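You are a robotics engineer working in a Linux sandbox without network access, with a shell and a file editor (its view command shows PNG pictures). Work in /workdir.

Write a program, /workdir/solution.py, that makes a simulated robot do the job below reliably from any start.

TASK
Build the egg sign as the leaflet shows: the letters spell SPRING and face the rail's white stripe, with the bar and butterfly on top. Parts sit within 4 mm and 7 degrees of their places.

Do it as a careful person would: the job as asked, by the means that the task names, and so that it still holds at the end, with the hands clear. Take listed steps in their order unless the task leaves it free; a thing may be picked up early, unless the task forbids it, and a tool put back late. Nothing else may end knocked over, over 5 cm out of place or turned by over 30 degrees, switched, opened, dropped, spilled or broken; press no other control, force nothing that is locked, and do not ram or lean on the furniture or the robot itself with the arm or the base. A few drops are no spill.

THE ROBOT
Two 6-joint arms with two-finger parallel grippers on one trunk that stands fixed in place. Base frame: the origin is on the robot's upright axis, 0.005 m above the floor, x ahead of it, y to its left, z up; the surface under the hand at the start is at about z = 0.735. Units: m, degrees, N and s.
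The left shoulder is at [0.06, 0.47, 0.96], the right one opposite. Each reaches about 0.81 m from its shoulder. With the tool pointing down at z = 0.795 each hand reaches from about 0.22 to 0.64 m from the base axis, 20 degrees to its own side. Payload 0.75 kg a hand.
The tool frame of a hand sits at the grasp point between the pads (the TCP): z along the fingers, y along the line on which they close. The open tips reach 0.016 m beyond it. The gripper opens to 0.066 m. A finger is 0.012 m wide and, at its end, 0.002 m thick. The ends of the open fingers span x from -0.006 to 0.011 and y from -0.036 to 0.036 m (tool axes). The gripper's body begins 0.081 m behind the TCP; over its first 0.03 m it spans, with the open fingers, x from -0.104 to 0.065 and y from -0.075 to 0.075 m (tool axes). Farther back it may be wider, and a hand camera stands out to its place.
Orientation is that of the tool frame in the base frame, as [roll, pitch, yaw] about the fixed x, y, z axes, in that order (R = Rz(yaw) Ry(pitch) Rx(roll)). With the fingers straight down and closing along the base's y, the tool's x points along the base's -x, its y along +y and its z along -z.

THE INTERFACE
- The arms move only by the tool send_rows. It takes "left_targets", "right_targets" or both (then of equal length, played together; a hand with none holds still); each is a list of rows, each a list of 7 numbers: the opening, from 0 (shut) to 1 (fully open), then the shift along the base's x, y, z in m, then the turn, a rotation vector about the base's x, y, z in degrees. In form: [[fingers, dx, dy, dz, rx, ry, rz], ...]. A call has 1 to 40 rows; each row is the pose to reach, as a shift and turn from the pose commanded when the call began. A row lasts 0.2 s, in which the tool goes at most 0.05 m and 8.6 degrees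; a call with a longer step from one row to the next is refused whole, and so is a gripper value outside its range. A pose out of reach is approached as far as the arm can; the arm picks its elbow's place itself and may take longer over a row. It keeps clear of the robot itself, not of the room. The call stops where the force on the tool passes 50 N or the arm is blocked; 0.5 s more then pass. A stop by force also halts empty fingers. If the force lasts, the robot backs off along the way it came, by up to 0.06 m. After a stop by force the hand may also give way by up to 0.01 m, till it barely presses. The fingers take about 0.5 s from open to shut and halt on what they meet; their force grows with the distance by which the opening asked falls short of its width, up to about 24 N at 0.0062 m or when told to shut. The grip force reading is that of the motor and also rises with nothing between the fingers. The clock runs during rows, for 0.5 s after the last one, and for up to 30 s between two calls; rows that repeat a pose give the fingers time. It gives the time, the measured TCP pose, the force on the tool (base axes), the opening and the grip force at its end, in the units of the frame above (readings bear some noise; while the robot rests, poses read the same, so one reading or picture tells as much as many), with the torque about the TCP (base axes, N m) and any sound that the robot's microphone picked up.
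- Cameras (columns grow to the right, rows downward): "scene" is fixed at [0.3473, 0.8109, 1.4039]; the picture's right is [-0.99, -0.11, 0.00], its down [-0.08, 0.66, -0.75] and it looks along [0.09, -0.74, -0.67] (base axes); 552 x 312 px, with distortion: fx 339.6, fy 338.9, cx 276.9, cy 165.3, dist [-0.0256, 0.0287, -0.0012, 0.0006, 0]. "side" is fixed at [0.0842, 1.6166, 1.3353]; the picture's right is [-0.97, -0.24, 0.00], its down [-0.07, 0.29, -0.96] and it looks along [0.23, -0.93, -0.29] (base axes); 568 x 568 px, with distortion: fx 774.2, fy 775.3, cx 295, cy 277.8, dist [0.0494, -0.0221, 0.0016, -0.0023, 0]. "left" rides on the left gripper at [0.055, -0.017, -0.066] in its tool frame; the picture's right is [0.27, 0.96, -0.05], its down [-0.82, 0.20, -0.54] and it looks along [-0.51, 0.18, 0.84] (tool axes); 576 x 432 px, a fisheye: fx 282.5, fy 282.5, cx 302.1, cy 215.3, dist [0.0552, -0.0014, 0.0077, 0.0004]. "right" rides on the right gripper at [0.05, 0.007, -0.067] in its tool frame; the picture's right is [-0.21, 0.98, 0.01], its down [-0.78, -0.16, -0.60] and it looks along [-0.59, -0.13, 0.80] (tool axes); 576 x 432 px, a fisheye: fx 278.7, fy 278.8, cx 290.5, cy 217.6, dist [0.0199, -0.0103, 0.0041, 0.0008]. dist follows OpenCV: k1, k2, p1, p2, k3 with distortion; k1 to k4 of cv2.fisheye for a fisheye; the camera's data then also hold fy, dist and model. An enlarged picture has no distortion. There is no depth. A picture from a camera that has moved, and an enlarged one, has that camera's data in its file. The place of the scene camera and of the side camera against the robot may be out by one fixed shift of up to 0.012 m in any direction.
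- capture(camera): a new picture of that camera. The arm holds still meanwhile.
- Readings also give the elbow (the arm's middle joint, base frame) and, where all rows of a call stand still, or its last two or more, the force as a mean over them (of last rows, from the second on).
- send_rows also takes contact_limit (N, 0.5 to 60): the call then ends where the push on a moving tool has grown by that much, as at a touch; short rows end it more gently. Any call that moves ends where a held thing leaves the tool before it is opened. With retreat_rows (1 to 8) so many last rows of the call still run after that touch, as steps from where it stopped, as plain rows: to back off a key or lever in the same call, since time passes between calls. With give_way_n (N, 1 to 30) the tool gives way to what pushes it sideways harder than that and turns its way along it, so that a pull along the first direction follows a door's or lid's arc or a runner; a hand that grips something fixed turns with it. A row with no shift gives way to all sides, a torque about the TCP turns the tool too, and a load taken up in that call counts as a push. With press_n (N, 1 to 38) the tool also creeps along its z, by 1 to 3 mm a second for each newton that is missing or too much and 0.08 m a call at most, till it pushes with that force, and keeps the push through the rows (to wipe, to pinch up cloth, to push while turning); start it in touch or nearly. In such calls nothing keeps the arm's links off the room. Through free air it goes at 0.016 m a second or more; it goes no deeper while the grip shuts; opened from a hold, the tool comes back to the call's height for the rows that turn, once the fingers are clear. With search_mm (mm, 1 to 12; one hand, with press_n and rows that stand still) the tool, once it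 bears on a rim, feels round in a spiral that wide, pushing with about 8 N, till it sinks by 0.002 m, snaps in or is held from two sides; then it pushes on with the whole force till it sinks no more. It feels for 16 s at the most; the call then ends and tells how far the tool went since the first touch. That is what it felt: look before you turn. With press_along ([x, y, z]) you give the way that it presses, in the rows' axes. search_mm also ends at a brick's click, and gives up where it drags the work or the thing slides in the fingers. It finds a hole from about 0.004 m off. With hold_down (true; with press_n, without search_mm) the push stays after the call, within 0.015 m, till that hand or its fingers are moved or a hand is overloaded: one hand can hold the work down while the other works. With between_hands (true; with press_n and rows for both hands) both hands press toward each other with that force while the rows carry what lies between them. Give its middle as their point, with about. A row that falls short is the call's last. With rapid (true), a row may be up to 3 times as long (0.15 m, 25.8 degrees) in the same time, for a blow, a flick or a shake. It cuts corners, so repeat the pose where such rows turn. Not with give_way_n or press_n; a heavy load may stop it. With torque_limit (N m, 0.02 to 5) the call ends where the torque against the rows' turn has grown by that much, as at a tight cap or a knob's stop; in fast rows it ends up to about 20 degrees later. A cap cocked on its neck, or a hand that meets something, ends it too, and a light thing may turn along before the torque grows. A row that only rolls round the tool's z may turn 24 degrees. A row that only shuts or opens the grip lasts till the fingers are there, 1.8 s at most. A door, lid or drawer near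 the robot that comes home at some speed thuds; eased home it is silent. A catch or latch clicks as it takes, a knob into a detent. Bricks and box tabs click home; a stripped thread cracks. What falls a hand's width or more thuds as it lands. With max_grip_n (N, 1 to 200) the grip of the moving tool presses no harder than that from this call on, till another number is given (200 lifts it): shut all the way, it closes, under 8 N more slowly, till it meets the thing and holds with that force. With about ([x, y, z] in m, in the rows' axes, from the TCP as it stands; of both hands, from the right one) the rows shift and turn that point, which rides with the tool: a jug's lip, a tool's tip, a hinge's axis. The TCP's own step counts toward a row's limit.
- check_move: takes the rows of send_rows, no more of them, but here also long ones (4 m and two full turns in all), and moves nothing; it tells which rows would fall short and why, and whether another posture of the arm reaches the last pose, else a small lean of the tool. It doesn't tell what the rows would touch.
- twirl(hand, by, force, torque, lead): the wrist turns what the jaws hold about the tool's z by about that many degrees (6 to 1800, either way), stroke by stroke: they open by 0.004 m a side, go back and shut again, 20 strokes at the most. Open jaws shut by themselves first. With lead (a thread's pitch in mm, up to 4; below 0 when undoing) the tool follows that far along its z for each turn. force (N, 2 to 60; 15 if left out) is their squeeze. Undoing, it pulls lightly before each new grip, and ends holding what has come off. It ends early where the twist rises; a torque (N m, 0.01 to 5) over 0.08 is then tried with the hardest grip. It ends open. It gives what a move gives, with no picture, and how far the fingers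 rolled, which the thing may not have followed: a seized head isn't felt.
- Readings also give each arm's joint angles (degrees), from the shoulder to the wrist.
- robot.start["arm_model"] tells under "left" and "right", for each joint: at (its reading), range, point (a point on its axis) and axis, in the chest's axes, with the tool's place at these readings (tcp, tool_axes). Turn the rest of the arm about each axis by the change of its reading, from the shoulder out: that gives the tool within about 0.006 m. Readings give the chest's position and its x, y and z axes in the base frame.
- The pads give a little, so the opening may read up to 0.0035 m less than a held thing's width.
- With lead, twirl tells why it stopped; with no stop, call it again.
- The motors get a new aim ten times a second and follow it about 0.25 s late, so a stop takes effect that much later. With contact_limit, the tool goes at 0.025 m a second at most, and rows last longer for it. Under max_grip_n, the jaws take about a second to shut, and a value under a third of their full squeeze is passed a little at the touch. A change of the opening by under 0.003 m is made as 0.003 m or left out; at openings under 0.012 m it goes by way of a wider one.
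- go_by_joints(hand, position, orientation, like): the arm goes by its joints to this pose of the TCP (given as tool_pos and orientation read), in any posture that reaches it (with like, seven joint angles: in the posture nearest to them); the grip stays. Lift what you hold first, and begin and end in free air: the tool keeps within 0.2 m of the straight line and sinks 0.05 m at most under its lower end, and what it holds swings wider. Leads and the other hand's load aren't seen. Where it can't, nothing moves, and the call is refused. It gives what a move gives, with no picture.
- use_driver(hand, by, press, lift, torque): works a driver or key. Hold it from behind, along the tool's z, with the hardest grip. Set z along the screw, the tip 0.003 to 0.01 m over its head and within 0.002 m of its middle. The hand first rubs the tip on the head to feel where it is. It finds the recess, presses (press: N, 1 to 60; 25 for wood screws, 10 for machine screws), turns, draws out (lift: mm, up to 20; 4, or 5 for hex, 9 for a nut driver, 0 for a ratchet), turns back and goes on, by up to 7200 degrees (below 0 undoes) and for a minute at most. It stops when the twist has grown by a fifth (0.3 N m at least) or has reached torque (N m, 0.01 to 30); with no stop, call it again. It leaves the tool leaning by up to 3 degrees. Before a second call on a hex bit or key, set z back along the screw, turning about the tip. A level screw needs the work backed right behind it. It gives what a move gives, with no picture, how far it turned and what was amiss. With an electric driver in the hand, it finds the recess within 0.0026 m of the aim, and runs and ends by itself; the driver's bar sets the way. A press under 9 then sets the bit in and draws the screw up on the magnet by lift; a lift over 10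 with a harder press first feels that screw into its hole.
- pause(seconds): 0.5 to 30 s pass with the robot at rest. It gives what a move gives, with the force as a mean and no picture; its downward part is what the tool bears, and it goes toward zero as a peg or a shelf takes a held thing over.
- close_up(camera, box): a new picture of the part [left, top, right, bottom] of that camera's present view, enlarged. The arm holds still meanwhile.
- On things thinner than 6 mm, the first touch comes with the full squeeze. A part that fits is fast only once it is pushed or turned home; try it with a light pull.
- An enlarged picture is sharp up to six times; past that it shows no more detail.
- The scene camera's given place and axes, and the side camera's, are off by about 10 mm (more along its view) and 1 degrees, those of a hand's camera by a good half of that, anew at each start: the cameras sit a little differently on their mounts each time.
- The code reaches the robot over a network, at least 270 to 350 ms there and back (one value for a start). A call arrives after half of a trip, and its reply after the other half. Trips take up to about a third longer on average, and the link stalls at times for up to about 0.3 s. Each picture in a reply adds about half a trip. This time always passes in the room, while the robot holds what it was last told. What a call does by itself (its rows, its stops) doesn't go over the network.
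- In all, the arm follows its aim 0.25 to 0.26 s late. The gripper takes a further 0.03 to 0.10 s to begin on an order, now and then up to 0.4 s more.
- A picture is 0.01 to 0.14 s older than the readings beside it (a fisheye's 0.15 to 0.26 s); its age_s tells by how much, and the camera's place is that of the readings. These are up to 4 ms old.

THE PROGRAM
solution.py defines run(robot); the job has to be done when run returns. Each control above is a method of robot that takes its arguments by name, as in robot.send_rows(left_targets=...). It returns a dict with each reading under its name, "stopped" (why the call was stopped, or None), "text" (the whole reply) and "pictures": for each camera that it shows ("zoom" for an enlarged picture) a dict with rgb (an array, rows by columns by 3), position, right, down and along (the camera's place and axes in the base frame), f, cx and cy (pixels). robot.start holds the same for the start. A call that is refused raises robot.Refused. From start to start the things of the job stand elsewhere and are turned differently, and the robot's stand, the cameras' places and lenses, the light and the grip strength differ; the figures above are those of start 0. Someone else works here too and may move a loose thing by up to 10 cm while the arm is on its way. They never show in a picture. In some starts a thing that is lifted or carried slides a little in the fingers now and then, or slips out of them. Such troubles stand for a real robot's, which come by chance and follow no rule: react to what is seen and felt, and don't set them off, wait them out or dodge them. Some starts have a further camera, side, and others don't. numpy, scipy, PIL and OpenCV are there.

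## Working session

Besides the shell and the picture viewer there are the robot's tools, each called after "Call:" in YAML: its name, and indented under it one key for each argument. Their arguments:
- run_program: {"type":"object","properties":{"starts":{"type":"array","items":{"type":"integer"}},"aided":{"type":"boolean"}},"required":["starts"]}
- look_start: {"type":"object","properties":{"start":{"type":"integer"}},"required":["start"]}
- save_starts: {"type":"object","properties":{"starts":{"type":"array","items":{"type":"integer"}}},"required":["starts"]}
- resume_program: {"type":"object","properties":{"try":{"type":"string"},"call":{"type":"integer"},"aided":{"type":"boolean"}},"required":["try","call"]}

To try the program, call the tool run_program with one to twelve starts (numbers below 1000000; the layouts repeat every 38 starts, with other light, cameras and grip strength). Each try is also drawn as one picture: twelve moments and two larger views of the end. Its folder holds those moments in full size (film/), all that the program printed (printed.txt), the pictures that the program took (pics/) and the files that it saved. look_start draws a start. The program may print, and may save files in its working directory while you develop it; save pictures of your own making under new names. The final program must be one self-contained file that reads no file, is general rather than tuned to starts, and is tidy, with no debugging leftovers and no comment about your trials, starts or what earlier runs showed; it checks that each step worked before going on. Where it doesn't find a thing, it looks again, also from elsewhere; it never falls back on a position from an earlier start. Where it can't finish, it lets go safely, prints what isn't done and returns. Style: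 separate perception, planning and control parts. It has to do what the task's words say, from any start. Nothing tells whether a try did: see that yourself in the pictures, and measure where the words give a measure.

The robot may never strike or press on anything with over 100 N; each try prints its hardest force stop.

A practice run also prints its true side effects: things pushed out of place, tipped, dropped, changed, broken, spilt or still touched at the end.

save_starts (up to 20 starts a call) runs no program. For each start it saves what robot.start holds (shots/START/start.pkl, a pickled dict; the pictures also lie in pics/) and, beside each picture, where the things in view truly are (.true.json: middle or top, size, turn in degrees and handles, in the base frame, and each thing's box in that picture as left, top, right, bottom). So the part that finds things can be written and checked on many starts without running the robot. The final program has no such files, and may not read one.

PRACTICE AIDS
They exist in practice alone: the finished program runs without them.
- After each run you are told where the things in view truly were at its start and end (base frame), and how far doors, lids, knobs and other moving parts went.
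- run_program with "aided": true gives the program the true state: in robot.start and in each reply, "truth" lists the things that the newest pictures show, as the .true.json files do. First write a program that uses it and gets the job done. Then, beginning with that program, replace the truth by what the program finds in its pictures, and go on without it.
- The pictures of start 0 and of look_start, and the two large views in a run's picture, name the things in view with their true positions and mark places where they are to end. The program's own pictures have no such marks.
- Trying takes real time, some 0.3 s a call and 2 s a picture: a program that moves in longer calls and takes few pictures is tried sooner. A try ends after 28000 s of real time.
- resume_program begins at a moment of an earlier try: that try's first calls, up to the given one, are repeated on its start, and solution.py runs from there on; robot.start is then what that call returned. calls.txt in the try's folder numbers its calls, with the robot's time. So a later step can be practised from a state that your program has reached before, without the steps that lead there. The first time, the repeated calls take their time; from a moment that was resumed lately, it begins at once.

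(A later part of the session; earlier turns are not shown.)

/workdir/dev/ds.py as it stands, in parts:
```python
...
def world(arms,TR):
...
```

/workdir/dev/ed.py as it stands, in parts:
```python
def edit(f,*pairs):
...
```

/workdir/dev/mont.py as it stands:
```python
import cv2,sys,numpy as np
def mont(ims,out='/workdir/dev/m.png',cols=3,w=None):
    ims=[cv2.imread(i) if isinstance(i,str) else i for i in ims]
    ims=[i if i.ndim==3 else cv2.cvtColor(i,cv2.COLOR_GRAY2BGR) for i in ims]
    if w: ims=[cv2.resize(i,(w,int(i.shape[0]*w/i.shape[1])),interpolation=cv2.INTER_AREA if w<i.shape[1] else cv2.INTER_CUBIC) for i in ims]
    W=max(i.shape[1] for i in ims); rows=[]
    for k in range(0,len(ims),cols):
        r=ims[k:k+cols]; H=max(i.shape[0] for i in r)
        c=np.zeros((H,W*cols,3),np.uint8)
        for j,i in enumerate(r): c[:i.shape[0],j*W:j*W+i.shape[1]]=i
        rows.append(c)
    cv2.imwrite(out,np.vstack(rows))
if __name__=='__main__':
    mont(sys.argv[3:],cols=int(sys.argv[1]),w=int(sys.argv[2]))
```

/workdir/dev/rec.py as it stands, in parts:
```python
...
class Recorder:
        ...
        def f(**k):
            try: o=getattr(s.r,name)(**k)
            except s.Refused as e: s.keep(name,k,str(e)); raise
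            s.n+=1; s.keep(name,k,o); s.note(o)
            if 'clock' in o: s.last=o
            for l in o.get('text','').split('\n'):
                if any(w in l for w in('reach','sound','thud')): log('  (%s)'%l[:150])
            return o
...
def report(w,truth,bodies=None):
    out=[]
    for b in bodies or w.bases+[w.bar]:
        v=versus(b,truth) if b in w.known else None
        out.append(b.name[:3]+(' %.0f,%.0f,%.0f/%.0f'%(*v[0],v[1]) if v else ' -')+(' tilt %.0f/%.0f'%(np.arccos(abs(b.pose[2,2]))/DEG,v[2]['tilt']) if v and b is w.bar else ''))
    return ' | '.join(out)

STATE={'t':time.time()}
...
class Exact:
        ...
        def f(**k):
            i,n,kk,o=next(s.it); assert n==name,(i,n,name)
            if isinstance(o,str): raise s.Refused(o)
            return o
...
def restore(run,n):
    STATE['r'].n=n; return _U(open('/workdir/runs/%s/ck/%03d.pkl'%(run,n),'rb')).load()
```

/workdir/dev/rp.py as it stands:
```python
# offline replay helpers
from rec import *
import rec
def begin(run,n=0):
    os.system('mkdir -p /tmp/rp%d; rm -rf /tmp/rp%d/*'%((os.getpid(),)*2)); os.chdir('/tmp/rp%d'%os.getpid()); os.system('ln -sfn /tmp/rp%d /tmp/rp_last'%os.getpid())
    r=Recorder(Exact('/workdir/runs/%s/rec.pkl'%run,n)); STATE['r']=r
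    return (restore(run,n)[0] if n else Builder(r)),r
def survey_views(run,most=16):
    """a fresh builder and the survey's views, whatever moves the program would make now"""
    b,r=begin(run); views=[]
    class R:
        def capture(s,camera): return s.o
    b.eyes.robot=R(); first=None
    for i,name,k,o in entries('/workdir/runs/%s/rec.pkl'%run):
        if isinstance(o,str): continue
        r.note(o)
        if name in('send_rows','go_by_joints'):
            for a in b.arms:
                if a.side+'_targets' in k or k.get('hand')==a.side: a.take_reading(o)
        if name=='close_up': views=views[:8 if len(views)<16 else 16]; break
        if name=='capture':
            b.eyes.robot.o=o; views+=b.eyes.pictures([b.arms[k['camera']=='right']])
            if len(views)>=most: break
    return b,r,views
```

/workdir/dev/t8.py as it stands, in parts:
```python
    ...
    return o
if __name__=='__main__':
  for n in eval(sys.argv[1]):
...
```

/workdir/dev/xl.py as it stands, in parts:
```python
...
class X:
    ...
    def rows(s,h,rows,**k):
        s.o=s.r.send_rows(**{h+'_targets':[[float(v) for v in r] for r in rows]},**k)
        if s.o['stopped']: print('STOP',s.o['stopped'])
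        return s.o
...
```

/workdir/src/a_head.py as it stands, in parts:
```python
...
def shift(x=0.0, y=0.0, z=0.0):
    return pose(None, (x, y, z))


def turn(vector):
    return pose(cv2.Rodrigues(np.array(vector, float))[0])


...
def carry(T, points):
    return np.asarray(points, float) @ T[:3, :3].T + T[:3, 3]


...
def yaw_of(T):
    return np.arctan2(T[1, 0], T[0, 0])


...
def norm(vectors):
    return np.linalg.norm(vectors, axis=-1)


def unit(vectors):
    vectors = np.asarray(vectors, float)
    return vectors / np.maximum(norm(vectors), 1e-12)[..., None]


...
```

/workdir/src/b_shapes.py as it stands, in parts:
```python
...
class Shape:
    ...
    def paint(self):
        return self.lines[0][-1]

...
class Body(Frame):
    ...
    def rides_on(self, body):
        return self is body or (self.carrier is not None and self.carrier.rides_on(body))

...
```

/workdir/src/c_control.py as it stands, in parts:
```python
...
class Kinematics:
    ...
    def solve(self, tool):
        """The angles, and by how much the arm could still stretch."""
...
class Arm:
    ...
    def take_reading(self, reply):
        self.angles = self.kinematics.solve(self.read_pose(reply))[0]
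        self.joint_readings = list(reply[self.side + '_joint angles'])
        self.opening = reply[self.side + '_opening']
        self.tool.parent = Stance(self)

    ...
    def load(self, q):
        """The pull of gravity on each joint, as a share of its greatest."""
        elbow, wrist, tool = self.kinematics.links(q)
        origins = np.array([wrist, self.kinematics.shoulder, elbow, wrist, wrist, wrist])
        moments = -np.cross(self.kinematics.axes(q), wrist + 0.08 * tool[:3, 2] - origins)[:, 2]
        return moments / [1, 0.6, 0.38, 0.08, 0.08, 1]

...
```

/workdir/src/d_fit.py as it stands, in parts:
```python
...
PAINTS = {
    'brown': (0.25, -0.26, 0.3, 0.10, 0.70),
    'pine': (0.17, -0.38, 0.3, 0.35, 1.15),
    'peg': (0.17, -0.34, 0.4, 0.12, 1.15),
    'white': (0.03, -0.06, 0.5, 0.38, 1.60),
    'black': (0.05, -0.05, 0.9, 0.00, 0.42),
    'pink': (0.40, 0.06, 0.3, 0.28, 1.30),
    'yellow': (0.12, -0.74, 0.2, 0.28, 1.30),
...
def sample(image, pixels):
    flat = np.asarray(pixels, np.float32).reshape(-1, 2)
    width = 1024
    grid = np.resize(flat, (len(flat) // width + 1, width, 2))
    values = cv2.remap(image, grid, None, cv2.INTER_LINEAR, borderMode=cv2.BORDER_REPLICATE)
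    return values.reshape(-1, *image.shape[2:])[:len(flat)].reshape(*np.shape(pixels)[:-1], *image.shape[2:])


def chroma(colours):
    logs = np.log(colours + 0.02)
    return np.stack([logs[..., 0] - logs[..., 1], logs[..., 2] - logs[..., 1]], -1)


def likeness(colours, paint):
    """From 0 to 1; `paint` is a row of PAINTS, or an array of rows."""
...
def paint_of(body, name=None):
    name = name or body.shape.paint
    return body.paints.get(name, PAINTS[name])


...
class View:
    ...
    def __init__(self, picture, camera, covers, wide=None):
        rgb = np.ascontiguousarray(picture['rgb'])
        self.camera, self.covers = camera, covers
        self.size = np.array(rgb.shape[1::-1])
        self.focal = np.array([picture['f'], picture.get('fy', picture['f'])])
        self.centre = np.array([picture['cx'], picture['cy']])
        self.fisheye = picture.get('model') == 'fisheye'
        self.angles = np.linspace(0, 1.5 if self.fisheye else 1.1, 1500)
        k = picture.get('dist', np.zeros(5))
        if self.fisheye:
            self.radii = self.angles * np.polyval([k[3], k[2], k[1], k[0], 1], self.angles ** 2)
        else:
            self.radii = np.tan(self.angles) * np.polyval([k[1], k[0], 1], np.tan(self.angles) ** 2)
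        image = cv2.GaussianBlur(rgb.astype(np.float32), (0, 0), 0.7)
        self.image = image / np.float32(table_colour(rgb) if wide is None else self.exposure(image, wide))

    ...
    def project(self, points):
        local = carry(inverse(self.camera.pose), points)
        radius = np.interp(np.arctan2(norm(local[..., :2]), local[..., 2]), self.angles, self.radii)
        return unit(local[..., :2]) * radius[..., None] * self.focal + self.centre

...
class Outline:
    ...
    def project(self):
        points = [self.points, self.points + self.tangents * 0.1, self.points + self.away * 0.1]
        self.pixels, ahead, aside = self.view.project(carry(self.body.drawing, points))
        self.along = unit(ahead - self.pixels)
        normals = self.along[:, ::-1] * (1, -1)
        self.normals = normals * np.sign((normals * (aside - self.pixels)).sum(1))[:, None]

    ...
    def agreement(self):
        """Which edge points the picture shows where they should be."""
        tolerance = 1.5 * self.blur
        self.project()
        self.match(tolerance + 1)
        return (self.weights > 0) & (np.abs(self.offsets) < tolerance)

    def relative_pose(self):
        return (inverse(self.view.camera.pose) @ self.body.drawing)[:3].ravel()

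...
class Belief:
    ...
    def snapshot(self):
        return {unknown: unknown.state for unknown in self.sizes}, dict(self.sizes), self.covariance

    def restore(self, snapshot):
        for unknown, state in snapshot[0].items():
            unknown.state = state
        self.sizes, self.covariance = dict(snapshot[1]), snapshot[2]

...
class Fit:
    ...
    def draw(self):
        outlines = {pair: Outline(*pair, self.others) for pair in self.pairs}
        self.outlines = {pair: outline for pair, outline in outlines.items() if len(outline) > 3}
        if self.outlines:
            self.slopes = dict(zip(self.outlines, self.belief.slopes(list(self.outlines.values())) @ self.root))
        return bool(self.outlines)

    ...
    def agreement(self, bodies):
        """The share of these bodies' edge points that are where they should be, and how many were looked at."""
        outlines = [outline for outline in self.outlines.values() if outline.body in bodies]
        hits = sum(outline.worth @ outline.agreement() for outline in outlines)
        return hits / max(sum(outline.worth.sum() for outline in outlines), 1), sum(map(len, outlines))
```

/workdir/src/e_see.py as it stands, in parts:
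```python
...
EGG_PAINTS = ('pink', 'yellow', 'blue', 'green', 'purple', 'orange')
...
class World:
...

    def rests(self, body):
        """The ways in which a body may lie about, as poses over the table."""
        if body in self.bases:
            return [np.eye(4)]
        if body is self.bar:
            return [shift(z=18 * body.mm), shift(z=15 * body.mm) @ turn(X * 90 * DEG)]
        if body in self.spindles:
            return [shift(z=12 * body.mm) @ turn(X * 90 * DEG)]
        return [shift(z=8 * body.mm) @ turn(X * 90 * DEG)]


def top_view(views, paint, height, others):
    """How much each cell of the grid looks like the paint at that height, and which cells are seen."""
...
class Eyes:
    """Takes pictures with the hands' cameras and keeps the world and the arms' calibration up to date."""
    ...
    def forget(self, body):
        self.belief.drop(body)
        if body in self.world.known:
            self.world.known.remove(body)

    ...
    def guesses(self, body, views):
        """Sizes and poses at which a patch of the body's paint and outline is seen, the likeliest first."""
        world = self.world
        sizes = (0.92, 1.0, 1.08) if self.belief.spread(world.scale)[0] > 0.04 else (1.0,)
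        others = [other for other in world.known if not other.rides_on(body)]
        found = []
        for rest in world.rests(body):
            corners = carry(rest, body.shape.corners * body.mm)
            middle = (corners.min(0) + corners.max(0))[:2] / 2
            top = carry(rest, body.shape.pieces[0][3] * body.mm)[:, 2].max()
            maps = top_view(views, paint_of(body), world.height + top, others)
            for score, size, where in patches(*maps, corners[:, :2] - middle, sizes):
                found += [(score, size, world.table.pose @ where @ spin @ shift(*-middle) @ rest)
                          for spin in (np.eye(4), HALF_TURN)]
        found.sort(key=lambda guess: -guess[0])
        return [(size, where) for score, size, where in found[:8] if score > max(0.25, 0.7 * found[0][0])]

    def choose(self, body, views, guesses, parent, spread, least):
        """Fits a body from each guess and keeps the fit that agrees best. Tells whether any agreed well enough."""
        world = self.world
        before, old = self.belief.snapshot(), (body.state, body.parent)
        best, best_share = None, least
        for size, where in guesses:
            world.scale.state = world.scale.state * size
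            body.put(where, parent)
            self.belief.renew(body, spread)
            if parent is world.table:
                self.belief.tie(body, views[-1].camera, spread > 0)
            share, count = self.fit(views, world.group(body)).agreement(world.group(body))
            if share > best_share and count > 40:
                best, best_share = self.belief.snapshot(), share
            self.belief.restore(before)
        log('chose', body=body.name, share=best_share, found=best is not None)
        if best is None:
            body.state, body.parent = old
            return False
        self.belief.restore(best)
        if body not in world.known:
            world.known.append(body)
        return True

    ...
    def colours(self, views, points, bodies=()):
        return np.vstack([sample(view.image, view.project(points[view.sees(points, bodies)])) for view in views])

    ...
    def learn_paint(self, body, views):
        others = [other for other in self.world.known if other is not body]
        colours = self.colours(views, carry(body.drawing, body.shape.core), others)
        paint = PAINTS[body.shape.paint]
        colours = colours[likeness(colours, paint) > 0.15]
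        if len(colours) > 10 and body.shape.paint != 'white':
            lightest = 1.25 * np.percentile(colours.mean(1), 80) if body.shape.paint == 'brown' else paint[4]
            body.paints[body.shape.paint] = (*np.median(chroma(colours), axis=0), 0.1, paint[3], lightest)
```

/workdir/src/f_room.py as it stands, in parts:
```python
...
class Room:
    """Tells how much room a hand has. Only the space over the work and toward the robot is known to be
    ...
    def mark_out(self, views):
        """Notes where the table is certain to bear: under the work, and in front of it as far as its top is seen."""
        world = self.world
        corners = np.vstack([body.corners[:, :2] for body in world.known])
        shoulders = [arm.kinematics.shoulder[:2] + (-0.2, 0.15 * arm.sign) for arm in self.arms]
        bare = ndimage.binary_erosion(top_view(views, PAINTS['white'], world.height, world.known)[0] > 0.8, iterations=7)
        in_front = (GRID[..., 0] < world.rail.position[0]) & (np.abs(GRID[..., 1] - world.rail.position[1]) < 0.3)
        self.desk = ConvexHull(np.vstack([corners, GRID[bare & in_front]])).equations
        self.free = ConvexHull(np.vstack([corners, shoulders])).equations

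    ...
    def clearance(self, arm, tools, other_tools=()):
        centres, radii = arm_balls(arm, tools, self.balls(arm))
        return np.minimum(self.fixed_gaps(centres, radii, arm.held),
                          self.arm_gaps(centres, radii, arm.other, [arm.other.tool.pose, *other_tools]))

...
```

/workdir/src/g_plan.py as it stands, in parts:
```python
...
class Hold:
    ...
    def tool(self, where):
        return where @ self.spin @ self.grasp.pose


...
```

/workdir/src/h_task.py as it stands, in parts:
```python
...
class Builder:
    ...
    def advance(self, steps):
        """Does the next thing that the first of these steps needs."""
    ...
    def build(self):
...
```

View /workdir/dev/m.png

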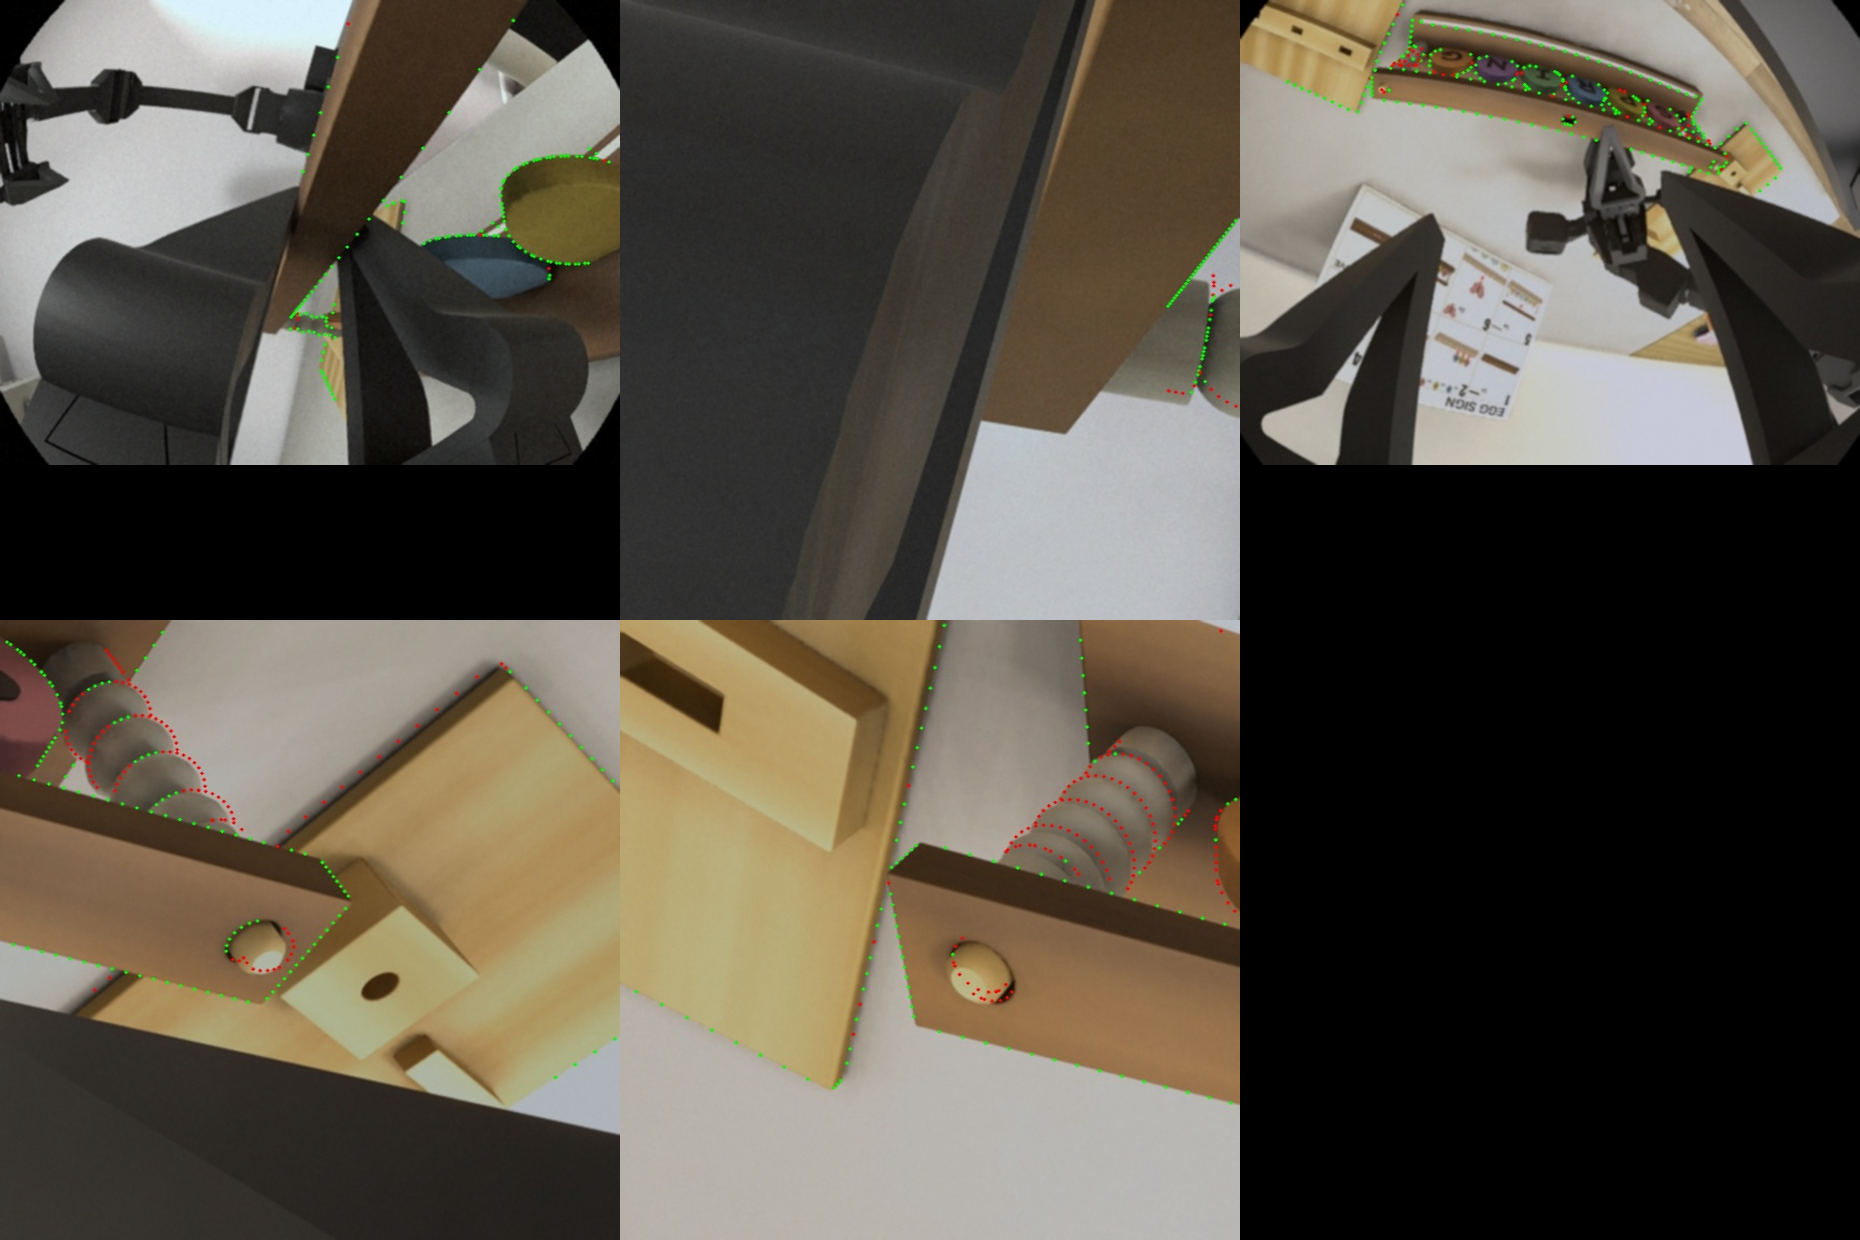

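```bash
cd /workdir && cat > dev/tm.py <<'E'
# true moves of things in a run
import sys,pickle,numpy as np
def entries(f):
    with open(f,'rb') as h:
        while h.peek(1): yield pickle.load(h)
for run in sys.argv[2:]:
    last={}; print('--',run)
    for i,name,k,o in entries('/workdir/runs/%s/rec.pkl'%run):
        if isinstance(o,str): continue
        for t in o.get('truth') or []:
            if sys.argv[1] not in t['name']: continue
            c=np.array(t['centre']); p=last.get(t['name'])
            if p is None or np.linalg.norm(c-p)>.004:
                if c[2]<.78: print(i,name,t['name'],c.round(3),t['yaw'],t.get('tilt'))
                last[t['name']]=c
E
python dev/tm.py bar 022_start41 022_start30 021_start22 021_start29 021_start79; cat runs/022_start41/printed.txt | tail -5; ls runs/022_start41
```

```text
-- 022_start41
0 start top bar [0.423 0.529 0.746] -21.0 90
419 send_rows top bar [0.492 0.547 0.746] -21.0 90
442 send_rows top bar [0.494 0.546 0.773] -20.0 102
472 send_rows top bar [0.411 0.071 0.747] 11.0 102
-- 022_start30
0 start top bar [0.481 0.381 0.762] -12.0 28
-- 021_start22
0 start top bar [0.628 0.358 0.766] 164.0 0
-- 021_start29
0 start top bar [0.521 0.237 0.758] 166.0 0
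-- 021_start79
0 start top bar [0.406 0.513 0.741] -19.0 180
440 send_rows top bar [0.406 0.513 0.766] -19.0 180
too many troubles
8 done 7 troubles 1188 259
calls.txt
ck
film
film.png
log.txt
moves.pkl
ov
pics
printed.txt
rec.pkl
solution.py
```

```bash
cd /workdir && sed -n '/#23[0-9]/,$p' runs/022_start33/log.txt | cut -c1-130 | head -42; echo; grep -B9 -A6 'TROUBLE' runs/022_start30/log.txt | cut -c1-120
```

```text
#232 scores rai=81/511 let=46/46 egg=98/234 spi=61/77 bar=86/31
#232   tips at=[[-0.1, -0.0, 6.5]] angle=0.2503
#233 home 0.2,-1.2,-1.1/-0.0,0.1,-0.2 op8.5 F-1,-3,5
#237 scores rai=94/426 let=92/12 egg=94/262 spi=62/76 bar=89/31
#237   tips at=[[1.3, 0.6, 1.4]] angle=0.2822
#245 scores rai=95/828 let=100/41 egg=97/308 spi=72/180 bar=88/55
#245   tips at=[[0.2, 0.4, 1.0]] angle=0.736
#245 DONE rai 5,-5,1/-0 | egg 5,-4,2/0 385s
#245 == take egg I side=right cost=8.894 grasp=18
#248 scores let=96/134 egg=90/61
#251 scores let=72/308 egg=66/250
#251 chose body=egg I share=0.8279 found=True
#256 grip -1.0,0.1,0.9/-0.0,-0.3,-0.0 op59.0 F-4,-1,1
#257 shut op44.3 F-4,-1,2 width=0.04534
#259 lifted op44.1 F4,1,-2
#259 == put egg I cost=6.901 home=False
#265 scores rai=95/410 let=93/182 egg=48/345 bar=92/14
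#265 chose body=egg I share=0.7 found=False
#265 look lost=['egg I']
#265 TROUBLE lost sight of the egg I
#266 == put egg I cost=6.894 home=False
#272 scores rai=94/440 let=96/181 egg=49/346 bar=80/16
#272 chose body=egg I share=0.7 found=False
#272 look lost=['egg I']
#272 TROUBLE lost sight of the egg I
#273 == put egg I cost=6.876 home=False
#279 scores rai=96/442 let=95/177 egg=50/347 bar=81/15
#279 chose body=egg I share=0.7 found=False
#279 look lost=['egg I']
#279 TROUBLE lost sight of the egg I
#280 == put egg I cost=6.868 home=False
#286 scores rai=96/441 let=96/175 egg=50/351 bar=87/15
#286 chose body=egg I share=0.7 found=False
#286 look lost=['egg I']
#286 TROUBLE lost sight of the egg I
#287 == put egg I cost=6.85 home=False
#293 scores rai=94/425 let=96/179 egg=47/346 bar=81/15
#293 chose body=egg I share=0.7 found=False
#293 look lost=['egg I']
#293 TROUBLE lost sight of the egg I
#294 == put egg I cost=6.853 home=False
#300 scores rai=94/435 let=93/181 egg=50/342 bar=78/15

#334 scores rai=97/96 let=93/15 spi=76/109 bar=0/20
#337 scores rai=100/102 let=73/15 spi=78/380 bar=19/59
#339 grip 0.2,-0.4,-0.2/-0.3,0.1,0.0 op32.9 F0,0,0
#340 shut op16.1 F0,0,2 width=0.01712
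#342 lifted op16.1 F-0,1,-2
#342 == hand over spindle 1 cost=4.309
#349 scores rai=91/190 let=100/16 spi=49/108 bar=0/65
#349 chose body=spindle 1 share=0.7 found=False
#349 look lost=['spindle 1']
#349 TROUBLE lost sight of the spindle 1
#351 == hand over spindle 1 cost=4.309
#355 scores rai=91/193 let=100/17 spi=61/108 bar=0/64
#355 chose body=spindle 1 share=0.7 found=False
#358 scores rai=92/268 let=100/14 spi=40/350 bar=0/151
#358 chose body=spindle 1 share=0.7176 found=True
#362 grip 0.5,0.8,-0.2/0.2,-0.2,0.0 op32.5 F-4,-1,2
#363 shut op16.1 F-2,-1,0 width=0.01712
#367 == put spindle 1 cost=0 home=True
#375 scores rai=57/151 spi=74/438 bar=2/114
#375 chose body=rail share=0.7 found=False
#375   tips at=[[18.0, 2.9, 55.1]] angle=0.04115
#380 scores rai=37/288 let=0/4 spi=72/457 bar=2/169
#380 chose body=rail share=0.7 found=False
#380 look lost=['rail']
#380 TROUBLE lost sight of the rail
#384 scores rai=87/220 let=100/34 spi=73/11 bar=0/53
#386 scores rai=92/219 let=100/36 spi=80/30 bar=0/52
#386 chose body=rail share=0.8916 found=True
#386 == put spindle 1 cost=0 home=True
#392 scores rai=87/349 spi=81/572 bar=0/84
#392   tips at=[[22.4, 7.9, 52.7]] angle=0.4693
--
#444 home 0.4,0.5,-0.4/0.2,-0.2,-0.0 op15.8 F0,2,4
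#448 scores rai=89/326 let=88/113 spi=91/508 bar=0/60
#448   tips at=[[0.5, 0.2, 0.6]] angle=0.1992
#456 scores rai=89/821 let=87/145 spi=88/504 bar=0/57
#456   tips at=[[0.2, -0.2, 0.6]] angle=0.2333
#456 DONE rai 4,1,3/0 | spi 6,1,3/0 805s
#461 scores rai=92/310 let=92/26 bar=0/249
#466 scores rai=88/502 spi=0/18 bar=24/259
#466 chose body=bar share=0.3 found=False
#466 TROUBLE the bar is not where it seemed
#469 scores rai=88/257
#471 scores rai=82/232 let=100/17
#471 chose body=bar share=0.6297 found=True
#476 scores rai=83/1163 let=100/38 spi=84/31 bar=0/96
#481 scores rai=84/1195 let=100/14 spi=95/27
#481 chose body=bar share=0.6915 found=True
--
#522 chose body=bar share=0.9386 found=True
#527 scores rai=82/809 let=93/60 spi=0/67
#532 scores rai=83/1213 let=98/55 spi=100/11 bar=79/131
#532 chose body=bar share=0.8169 found=True
#532 chose body=bar share=1 found=True
#532 chose body=bar share=1 found=True
#537 scores rai=90/970 let=100/54 bar=87/93
#542 scores rai=89/991 let=98/54
#542 chose body=bar share=0.3 found=False
#542 TROUBLE the bar is not where it seemed
#545 scores rai=82/178 let=100/32 spi=87/77
#547 scores rai=85/169 let=98/63 spi=78/31
#547 chose body=bar share=0.5 found=False
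#549 scores rai=77/186 let=100/50 spi=97/24
#549 chose body=bar share=0.6617 found=True
#554 scores spi=77/212 bar=36/138
```

```bash
cd /workdir && grep DONE runs/022_start30/log.txt | head -1; python dev/mont.py 4 470 runs/022_start33/ov/{262,263,264,265}.jpg runs/022_start30/ov/{349,358,377,378,379,380,458,463}.jpg
```

```text
#37 DONE rai 1,1,3/0 | let 5,3,3/0 | spi 3,-1,2/1 | bar 29,-375,-4/17 tilt 89/28 66s
```

View /workdir/dev/m.png

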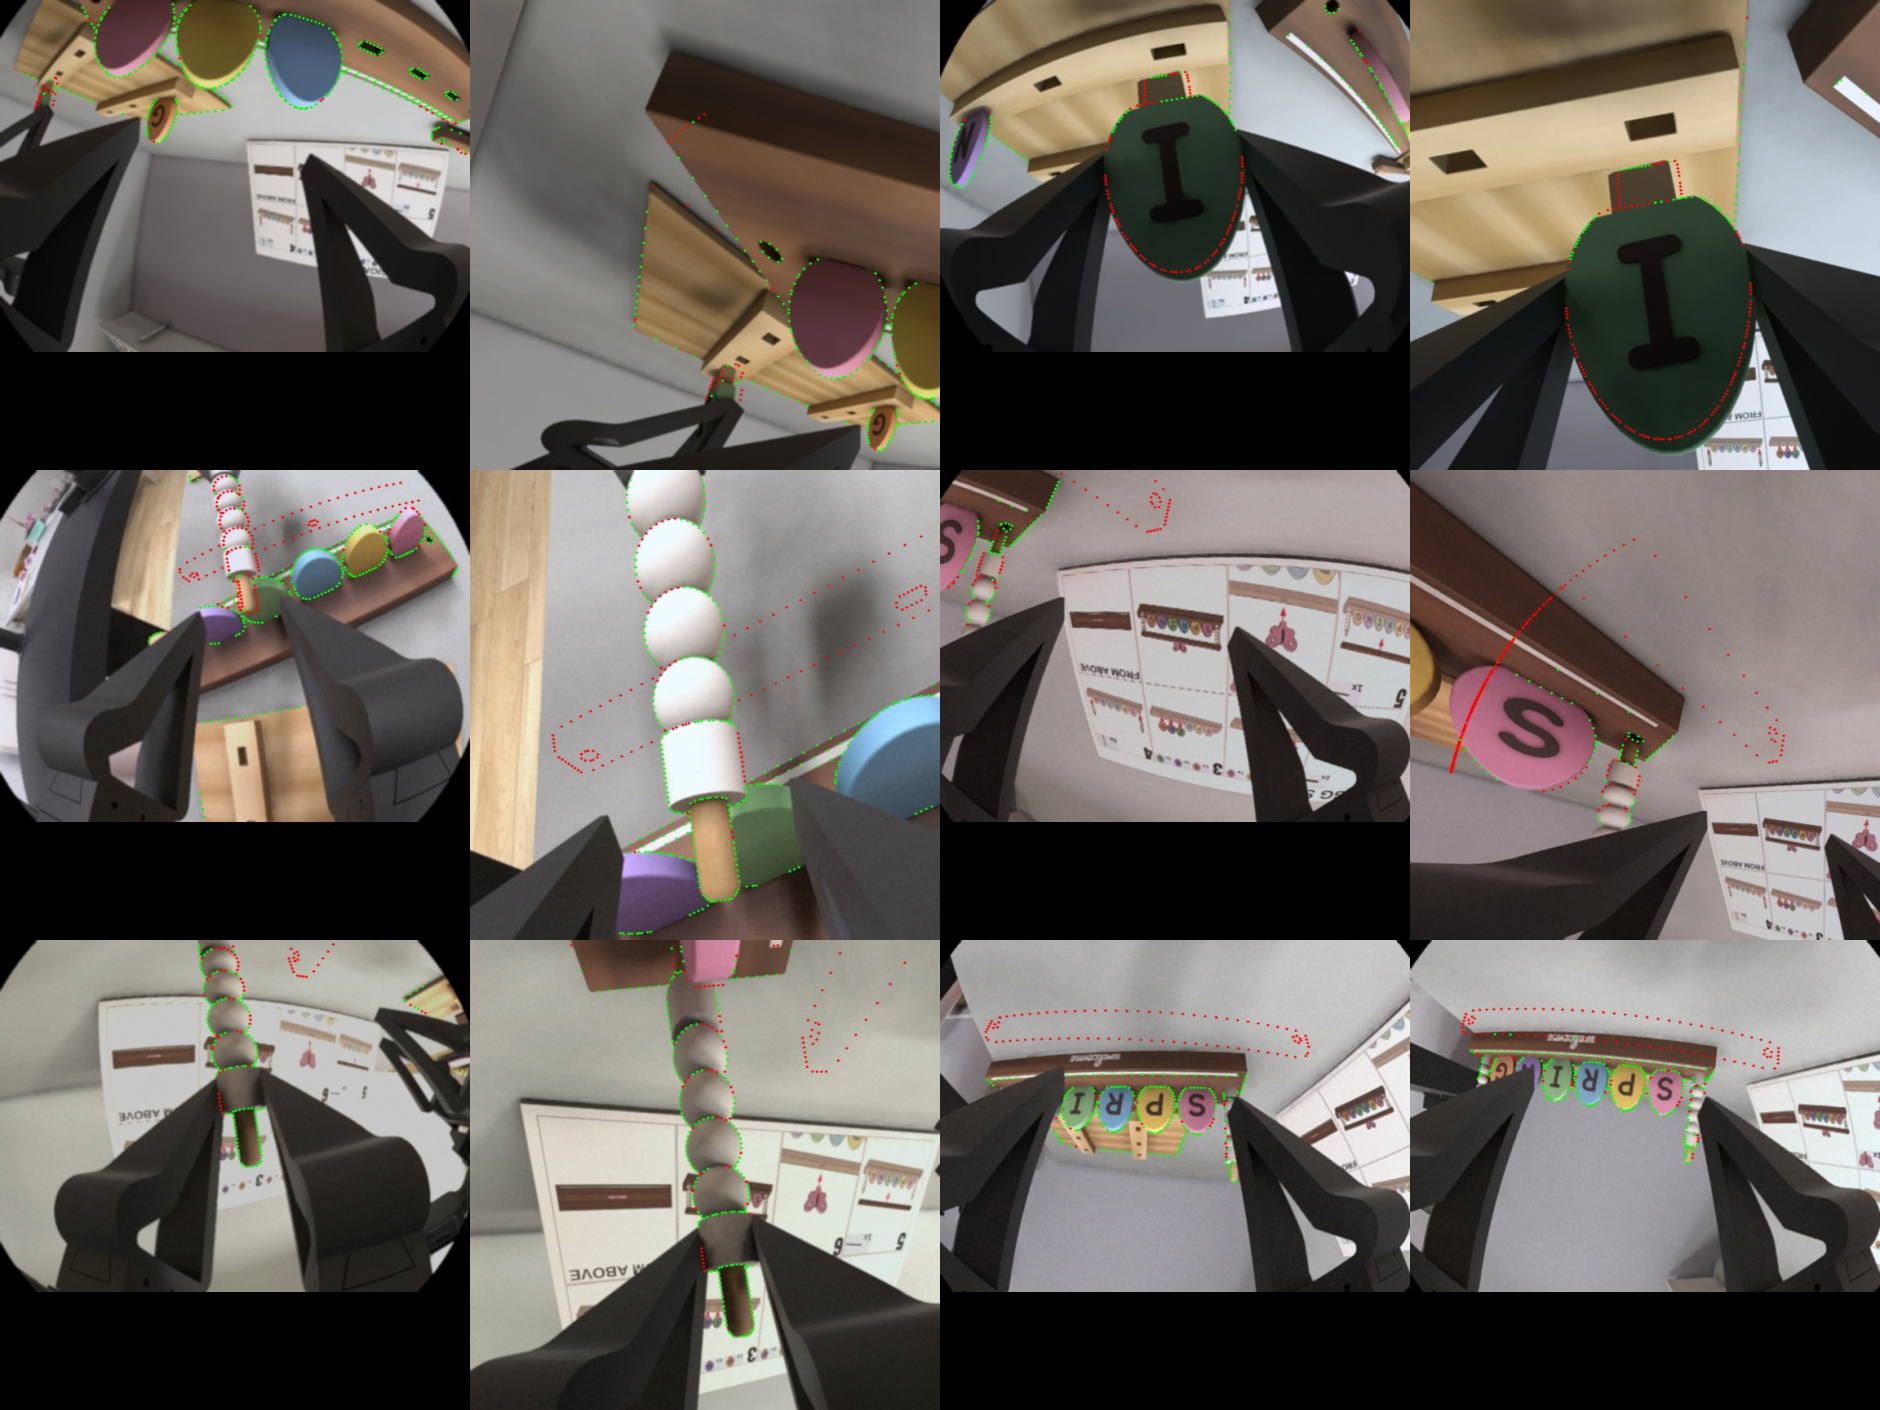

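```bash
cd /workdir && cat > dev/t18.py <<'E'
# the bar's search in the survey of a run
from rp import *
run=sys.argv[1]
b,r=begin(run)
class Done(Exception): pass
def fk(self,views):
    self.V=views; ok=_fk(self,views); raise Done
_fk=dv.Builder.find_kit; dv.Builder.find_kit=fk
try: b.build()
except Done: pass
w,e=b.world,b.eyes; V=b.V; bar=w.bar
print(report(w,r.truth),paint_of(bar))
e.forget(bar)
others=list(w.known)
like,seen=top_view(V,paint_of(bar),w.height+.025,others)
for size,g in e.guesses(bar,V)[::2]:
    s=e.belief.snapshot(); e.choose(bar,V,[(size,g)],w.table,LYING,0.0); f=e.fit(V,[bar]); print(g[:3,3],yaw_of(g)/DEG,f.agreement([bar]),report(w,r.truth,[bar])); e.belief.restore(s); e.forget(bar)
t=r.truth['top bar'][0]['centre']
VV=sorted(V,key=lambda v:norm(v.project(np.array(t))-v.size/2))[:3]
mont([np.uint8(like*255)]+[draw(v,w.known) for v in VV],cols=4,w=470)
E
export OMP_NUM_THREADS=1; python dev/t18.py 022_start30
```

```text
rai 1,1,3/0 | let 5,3,3/0 | spi 3,-1,2/1 | bar 29,-375,-4/17 tilt 89/28 (np.float32(0.30086744), np.float32(-0.17040186), 0.1, 0.1, np.float32(0.85229015))
[0.49  0.375 0.762] 171.99999907881895 (np.float64(0.594311377245509), 232) bar 2,-2,-0/1 tilt 5/28
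[0.485 0.38  0.759] 171.99999907881895 (np.float64(0.6231884057971016), 150) bar 1,3,-7/1 tilt 79/28
[0.505 0.005 0.759] 3.9999987139233992 (np.float64(0.6213592233009709), 149) bar -
[0.575 0.36  0.762] 167.99999926755333 (np.float64(0.32674772036474165), 224) bar 91,-20,4/1 tilt 4/28
```

View /workdir/dev/m.png

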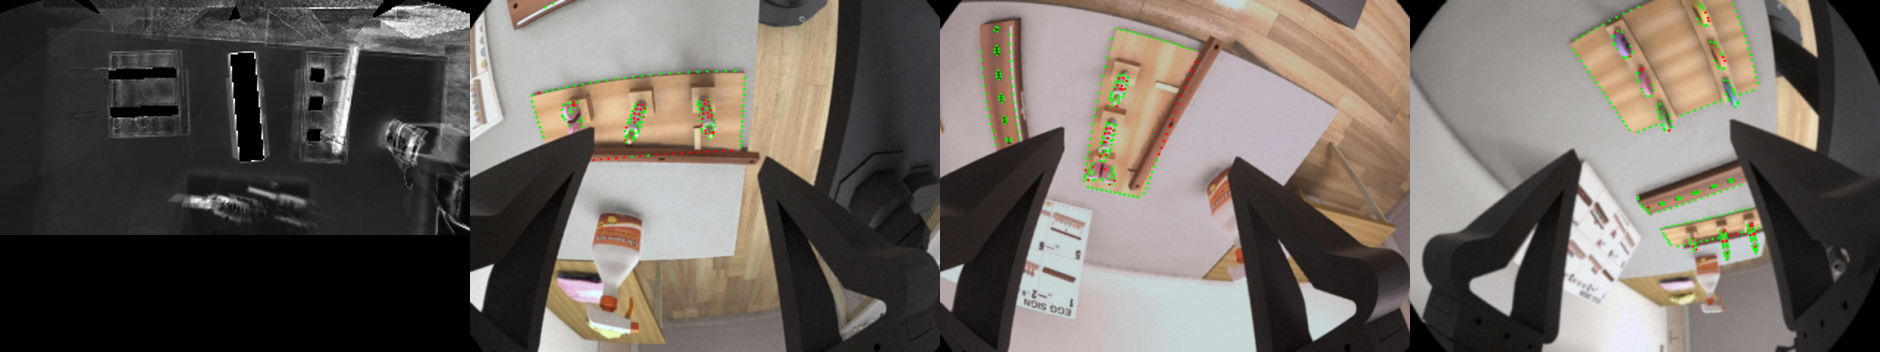

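```bash
cd /workdir && cat > dev/bench.py <<'E'
# replays every action of recorded runs from its checkpoint, tolerant of other moves; collects the scores of wanted bodies
from rp import *
import collections
class End(Exception): pass
class Tolerant(Exact):
    def __init__(s,E,n,m): s.E=[e for e in E if n<e[0]<=m and not isinstance(e[3],str)]; s.start=E[0][3]; s.last=[e[3] for e in E if e[0]<=n and 'clock' in e[3]][-1]
    def __getattr__(s,name):
        def f(**k):
            if name in('send_rows','go_by_joints'):
                side=k.get('hand') or list(k)[0].split('_')[0]
                while s.E and s.E[0][1] in('send_rows','go_by_joints'):
                    kk=s.E[0][2]; rows=kk.get(side+'_targets')
                    if kk.get('hand')!=side and (not rows or name=='send_rows' and abs(rows[0][0]-k[side+'_targets'][0][0])>.03): break
                    s.last=s.E.pop(0)[3]
                return dict(s.last,stopped=None)
            while s.E and s.E[0][1] in('send_rows','go_by_joints'): s.last=s.E.pop(0)[3]
            while name=='capture' and s.E and s.E[0][1]=='close_up': s.E.pop(0)
            if not s.E or s.E[0][1]!=name or s.E[0][2]['camera']!=k['camera']: raise End
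            return s.E.pop(0)[3]
        return f
def send(self,commands,fingers=None):
    self.fingers=self.fingers if fingers is None else float(np.clip(fingers,0,1))
    self.take_reading(self.robot.r.send_rows(**{self.side+'_targets':[[self.fingers]]})); self.command=self.angles
dv.Arm.send=send; dv.Arm.follow=lambda s,*a,**k:s.send(None); dv.Arm.joint_path=lambda s,t:s.kinematics.solve(np.array(t))[0]
dv.Room.route=lambda s,arm,goal:([arm.kinematics.solve(goal)[0]],0); dv.Room.viewpoint=lambda s,arm,*a,**k:arm.tool.pose
_pic=dv.Eyes.picture
def pic(self,arm):
    T=arm.robot.r
    while T.E and T.E[0][1] in('send_rows','go_by_joints'): T.last=T.E.pop(0)[3]
    for a in (arm,arm.other):
        if np.abs(np.array(a.joint_readings)-T.last[a.side+'_joint angles']).max()>1: a.take_reading(T.last)
    arm.robot.n=T.E[0][0]-1 if T.E else 0
    return _pic(self,arm)
dv.Eyes.picture=pic
ROWS=[]
_up=dv.Eyes.update
def up(self,views,wanted):
    got={}; old=dv.Fit.agreement
    def ag(f,bodies): v=old(f,bodies); got.setdefault(bodies[0],v); return v
    dv.Fit.agreement=ag
    try: lost=_up(self,views,wanted)
    finally: dv.Fit.agreement=old
    for b,(s,c) in got.items():
        if any(o.rides_on(b) for o in wanted) and c>0: ROWS.append((RUN,STATE['r'].n,b.name,s,c,b in lost))
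    return lost
dv.Eyes.update=up
dv.log=lambda *a,**k:None
def actions(run,only=None,patch=None):
    global RUN; RUN=run
    E=list(entries('/workdir/runs/%s/rec.pkl'%run)); cks=sorted(int(f[:-4]) for f in os.listdir('/workdir/runs/%s/ck'%run))
    if E[1][0]>1: E[0]=(E[1][0]-1,*E[0][1:])
    for n,m in zip(cks,cks[1:]+[9999]):
        if only and not n<only<=m: continue
        STATE['r']=r=Recorder(Tolerant(E,n,m)); b=restore(run,n)[0]; STATE['b']=b
        if patch: patch(b)
        left=[s for s in b.steps if not s.done]
        try: left and b.advance(left)
        except (End,Trouble): pass
def repaint(b):
    for body in b.world.known:
        for k,p in body.paints.items():
            if k in EGG_PAINTS: body.paints[k]=(*p[:2],float(os.environ.get('HUE',p[2])),PAINTS[k][3],p[4])
if __name__=='__main__':
    os.chdir('/tmp')
    for run in sys.argv[2:]: actions(run,patch=repaint)
    pickle.dump(ROWS,open('/tmp/bench_%s.pkl'%sys.argv[1],'wb'))
    by=collections.defaultdict(list)
    for row in ROWS: by[row[2].split()[0]+('B' if 'board' in row[2] else '')].append(row[3])
    for k,v in by.items(): print(k,len(v),(np.percentile(v,[0,2,10,50])*100).round())
    print(' '.join('%s#%d:%s=%.0f/%d%s'%(r[9:],n,b[:3],100*s,c,'L'*l) for r,n,b,s,c,l in sorted(ROWS,key=lambda r:r[3])[:22]))
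E
export OMP_NUM_THREADS=1; (time python dev/bench.py a 022_start30 022_start33 022_start41) 2>&1 | tail -12 & (python dev/bench.py b 022_start37 022_start6) 2>&1 | tail -12; wait
```

```text
letterB 27 [81. 82. 85. 93.]
egg 98 [75. 76. 83. 90.]
rail 118 [62. 78. 86. 93.]
spindleB 12 [74. 75. 77. 82.]
spindle 28 [71. 73. 76. 81.]
bar 27 [51. 63. 81. 95.]
butterfly 14 [71. 72. 75. 84.]
37#482:bar=51/582 37#503:rai=62/589 6#545:but=71/256 37#345:spi=71/105 6#381:spi=73/332 37#476:bar=74/501 6#545:spi=74/321 6#562:but=74/432 6#530:rai=74/514 37#359:spi=75/437 6#299:egg=75/171 6#214:egg=76/202 6#242:egg=76/33 6#378:spi=76/91 6#557:but=76/300 6#573:but=76/425 37#364:spi=76/477 37#491:rai=77/671 37#345:spi=77/276 6#381:spi=77/568 6#393:spi=78/406 37#382:spi=78/496
letterB 46 [72. 84. 88. 93.]
egg 131 [22. 46. 66. 88.]
rail 131 [37. 60. 77. 93.]
spindleB 10 [62. 63. 70. 76.]
spindle 34 [40. 46. 62. 77.]
bar 22 [ 0. 22. 65. 94.]
butterfly 7 [77. 77. 77. 79.]
41#421:bar=0/63 33#73:egg=22/351 30#380:rai=37/288L 30#358:spi=40/350 33#318:egg=44/312L 33#325:egg=44/353L 33#293:egg=47/346L 33#265:egg=48/345L 41#470:rai=49/564L 33#272:egg=49/346L 30#349:spi=49/108L 33#286:egg=50/351L 33#279:egg=50/347L 33#300:egg=50/342 30#87:egg=52/288 41#450:bar=53/217 33#305:egg=53/364 33#313:egg=56/364 30#375:rai=57/151 41#365:spi=58/351 30#355:spi=61/108 33#220:rai=61/477

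real	7m35.304s
user	7m29.881s
sys	0m2.445s
```

```bash
cd /workdir && cat > /tmp/e.py <<'E'
import sys; sys.path.insert(0,'/workdir/dev')
from ed import edit
edit('d_fit.py',
("""    'white': (0.03, -0.06, 0.5, 0.38, 1.60),
""","""    'table': (0.03, -0.06, 0.5, 0.38, 1.60),
    'white': (0.05, -0.08, 0.6, 0.20, 2.00),
"""),
(("    'pink': (0.40","}\n"),"""    'pink': (0.40, 0.06, 0.3, 0.14, 1.50),
    'yellow': (0.12, -0.74, 0.2, 0.14, 1.50),
    'blue': (-0.26, 0.19, 0.3, 0.14, 1.50),
    'green': (-0.24, -0.33, 0.3, 0.14, 1.50),
    'purple': (0.19, 0.31, 0.3, 0.14, 1.50),
    'orange': (0.35, -0.43, 0.3, 0.14, 1.50),
"""),
("local[..., 2]), self.angles, self.radii)\n        return unit(local","local[..., 2]), self.angles, self.radii, right=9.0)\n        return unit(local"),
("np.linspace(0, 1.5 if self.fisheye else 1.1, 1500)","np.linspace(0, 1.5 if self.fisheye else 1.3, 1500)"),
("""    def relative_pose(self):
""","""    def doubtful(self):
        \"\"\"How much each edge point has the body's paint on both sides, so that it may be there and not show.\"\"\"
        inner, outer = (likeness(sample(self.view.image, self.pixels + side * self.blur * self.normals), self.paints)
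                        for side in (-2.5, 2.5))
        return inner * outer * (self.shade == 0)

    def relative_pose(self):
"""),
(("        hits = sum(outline.worth @ outline.agreement()",None),"""        hits = misses = 0.0
        for outline in outlines:
            agrees = outline.agreement()
            hits += outline.worth @ agrees
            misses += outline.worth @ (~agrees * (1 - 0.75 * outline.doubtful()))
        return hits / max(hits + misses, 1), sum(map(len, outlines))
"""),
)
edit('f_room.py',("top_view(views, PAINTS['white']","top_view(views, PAINTS['table']"))
edit('e_see.py',
("""            return [shift(z=18 * body.mm), shift(z=15 * body.mm) @ turn(X * 90 * DEG)]
""","""            return [shift(z=18 * body.mm) @ turn(X * roll * DEG) for roll in (0, 30, 60, 90)]
"""),
("""    def rests(self, body):
""","""    def overlaps(self, body):
        core = carry(body.drawing, body.shape.core)
        return any((other.clearance(core) < -3 * MM).mean() > 0.3 for other in self.known if other is not body)

    def rests(self, body):
"""),
("in found[:8] if score","in found[:16] if score"),
("if share > best_share and count > 40:","if share > best_share and count > 40 and not world.overlaps(body):"),
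("""            lightest = 1.25 * np.percentile(colours.mean(1), 80) if body.shape.paint == 'brown' else paint[4]
            body.paints[body.shape.paint] = (*np.median(chroma(colours), axis=0), 0.1, paint[3], lightest)
""","""            lightest = 1.25 * np.percentile(colours.mean(1), 80) if body.shape.paint == 'brown' else paint[4]
            leeway = 0.2 if body.shape.paint in EGG_PAINTS else 0.1
            body.paints[body.shape.paint] = (*np.median(chroma(colours), axis=0), leeway, paint[3], lightest)
"""),
)
E
python /tmp/e.py; sed -i 's/^dv.log=lambda/dv.Planner.slide=(lambda f:lambda s,steps:f(s,steps) if "#%d == slide"%STATE["r"].n in open("\/workdir\/runs\/%s\/log.txt"%RUN).read() else None)(dv.Planner.slide)\ndv.log=lambda/' dev/bench.py
export OMP_NUM_THREADS=1 HUE=0.2; (time python dev/bench.py a 022_start30 022_start33 ) 2>&1 | tail -12 & (python dev/bench.py b 022_start37 022_start6 022_start41) 2>&1 | tail -12; wait
```

```text
letterB 33 [87. 89. 91. 96.]
egg 88 [61. 81. 84. 93.]
rail 83 [65. 77. 91. 96.]
spindleB 6 [86. 86. 88. 90.]
spindle 19 [58. 59. 64. 91.]
bar 14 [87. 87. 89. 96.]
butterfly 7 [85. 85. 85. 88.]
30#358:spi=58/350 30#349:spi=61/107 30#87:egg=61/287 30#355:spi=64/107 30#375:rai=65/133 30#380:rai=73/144 33#220:rai=79/438 30#163:egg=79/278 33#84:egg=82/288 30#40:egg=82/43 30#175:egg=83/321 33#44:egg=83/59 33#41:egg=83/62 30#168:egg=83/320 30#150:egg=84/163 33#325:egg=84/343 33#293:egg=84/346 33#265:egg=85/346 30#629:but=85/501 33#279:egg=85/346 33#286:egg=85/350 30#75:egg=85/273

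real	2m22.342s
user	2m19.679s
sys	0m1.106s
letterB 40 [84. 85. 88. 95.]
egg 141 [76. 79. 86. 94.]
rail 166 [68. 84. 89. 95.]
spindleB 16 [82. 83. 86. 90.]
spindle 43 [82. 84. 88. 93.]
bar 35 [ 0. 36. 69. 95.]
butterfly 14 [83. 83. 84. 89.]
41#421:bar=0/63 41#450:bar=53/212 37#482:bar=53/582 41#426:bar=64/60 41#470:rai=68/565 37#503:rai=72/589 37#476:bar=76/501 41#43:egg=76/66 37#49:egg=78/45 41#170:egg=79/330 6#242:egg=79/33 41#464:rai=79/667 6#214:egg=79/202 41#188:egg=80/349 41#365:spi=82/351 41#365:spi=82/458 6#299:egg=82/172 6#203:egg=83/144 6#562:but=83/428 41#377:rai=84/195 41#214:egg=84/335 6#545:but=84/256
```

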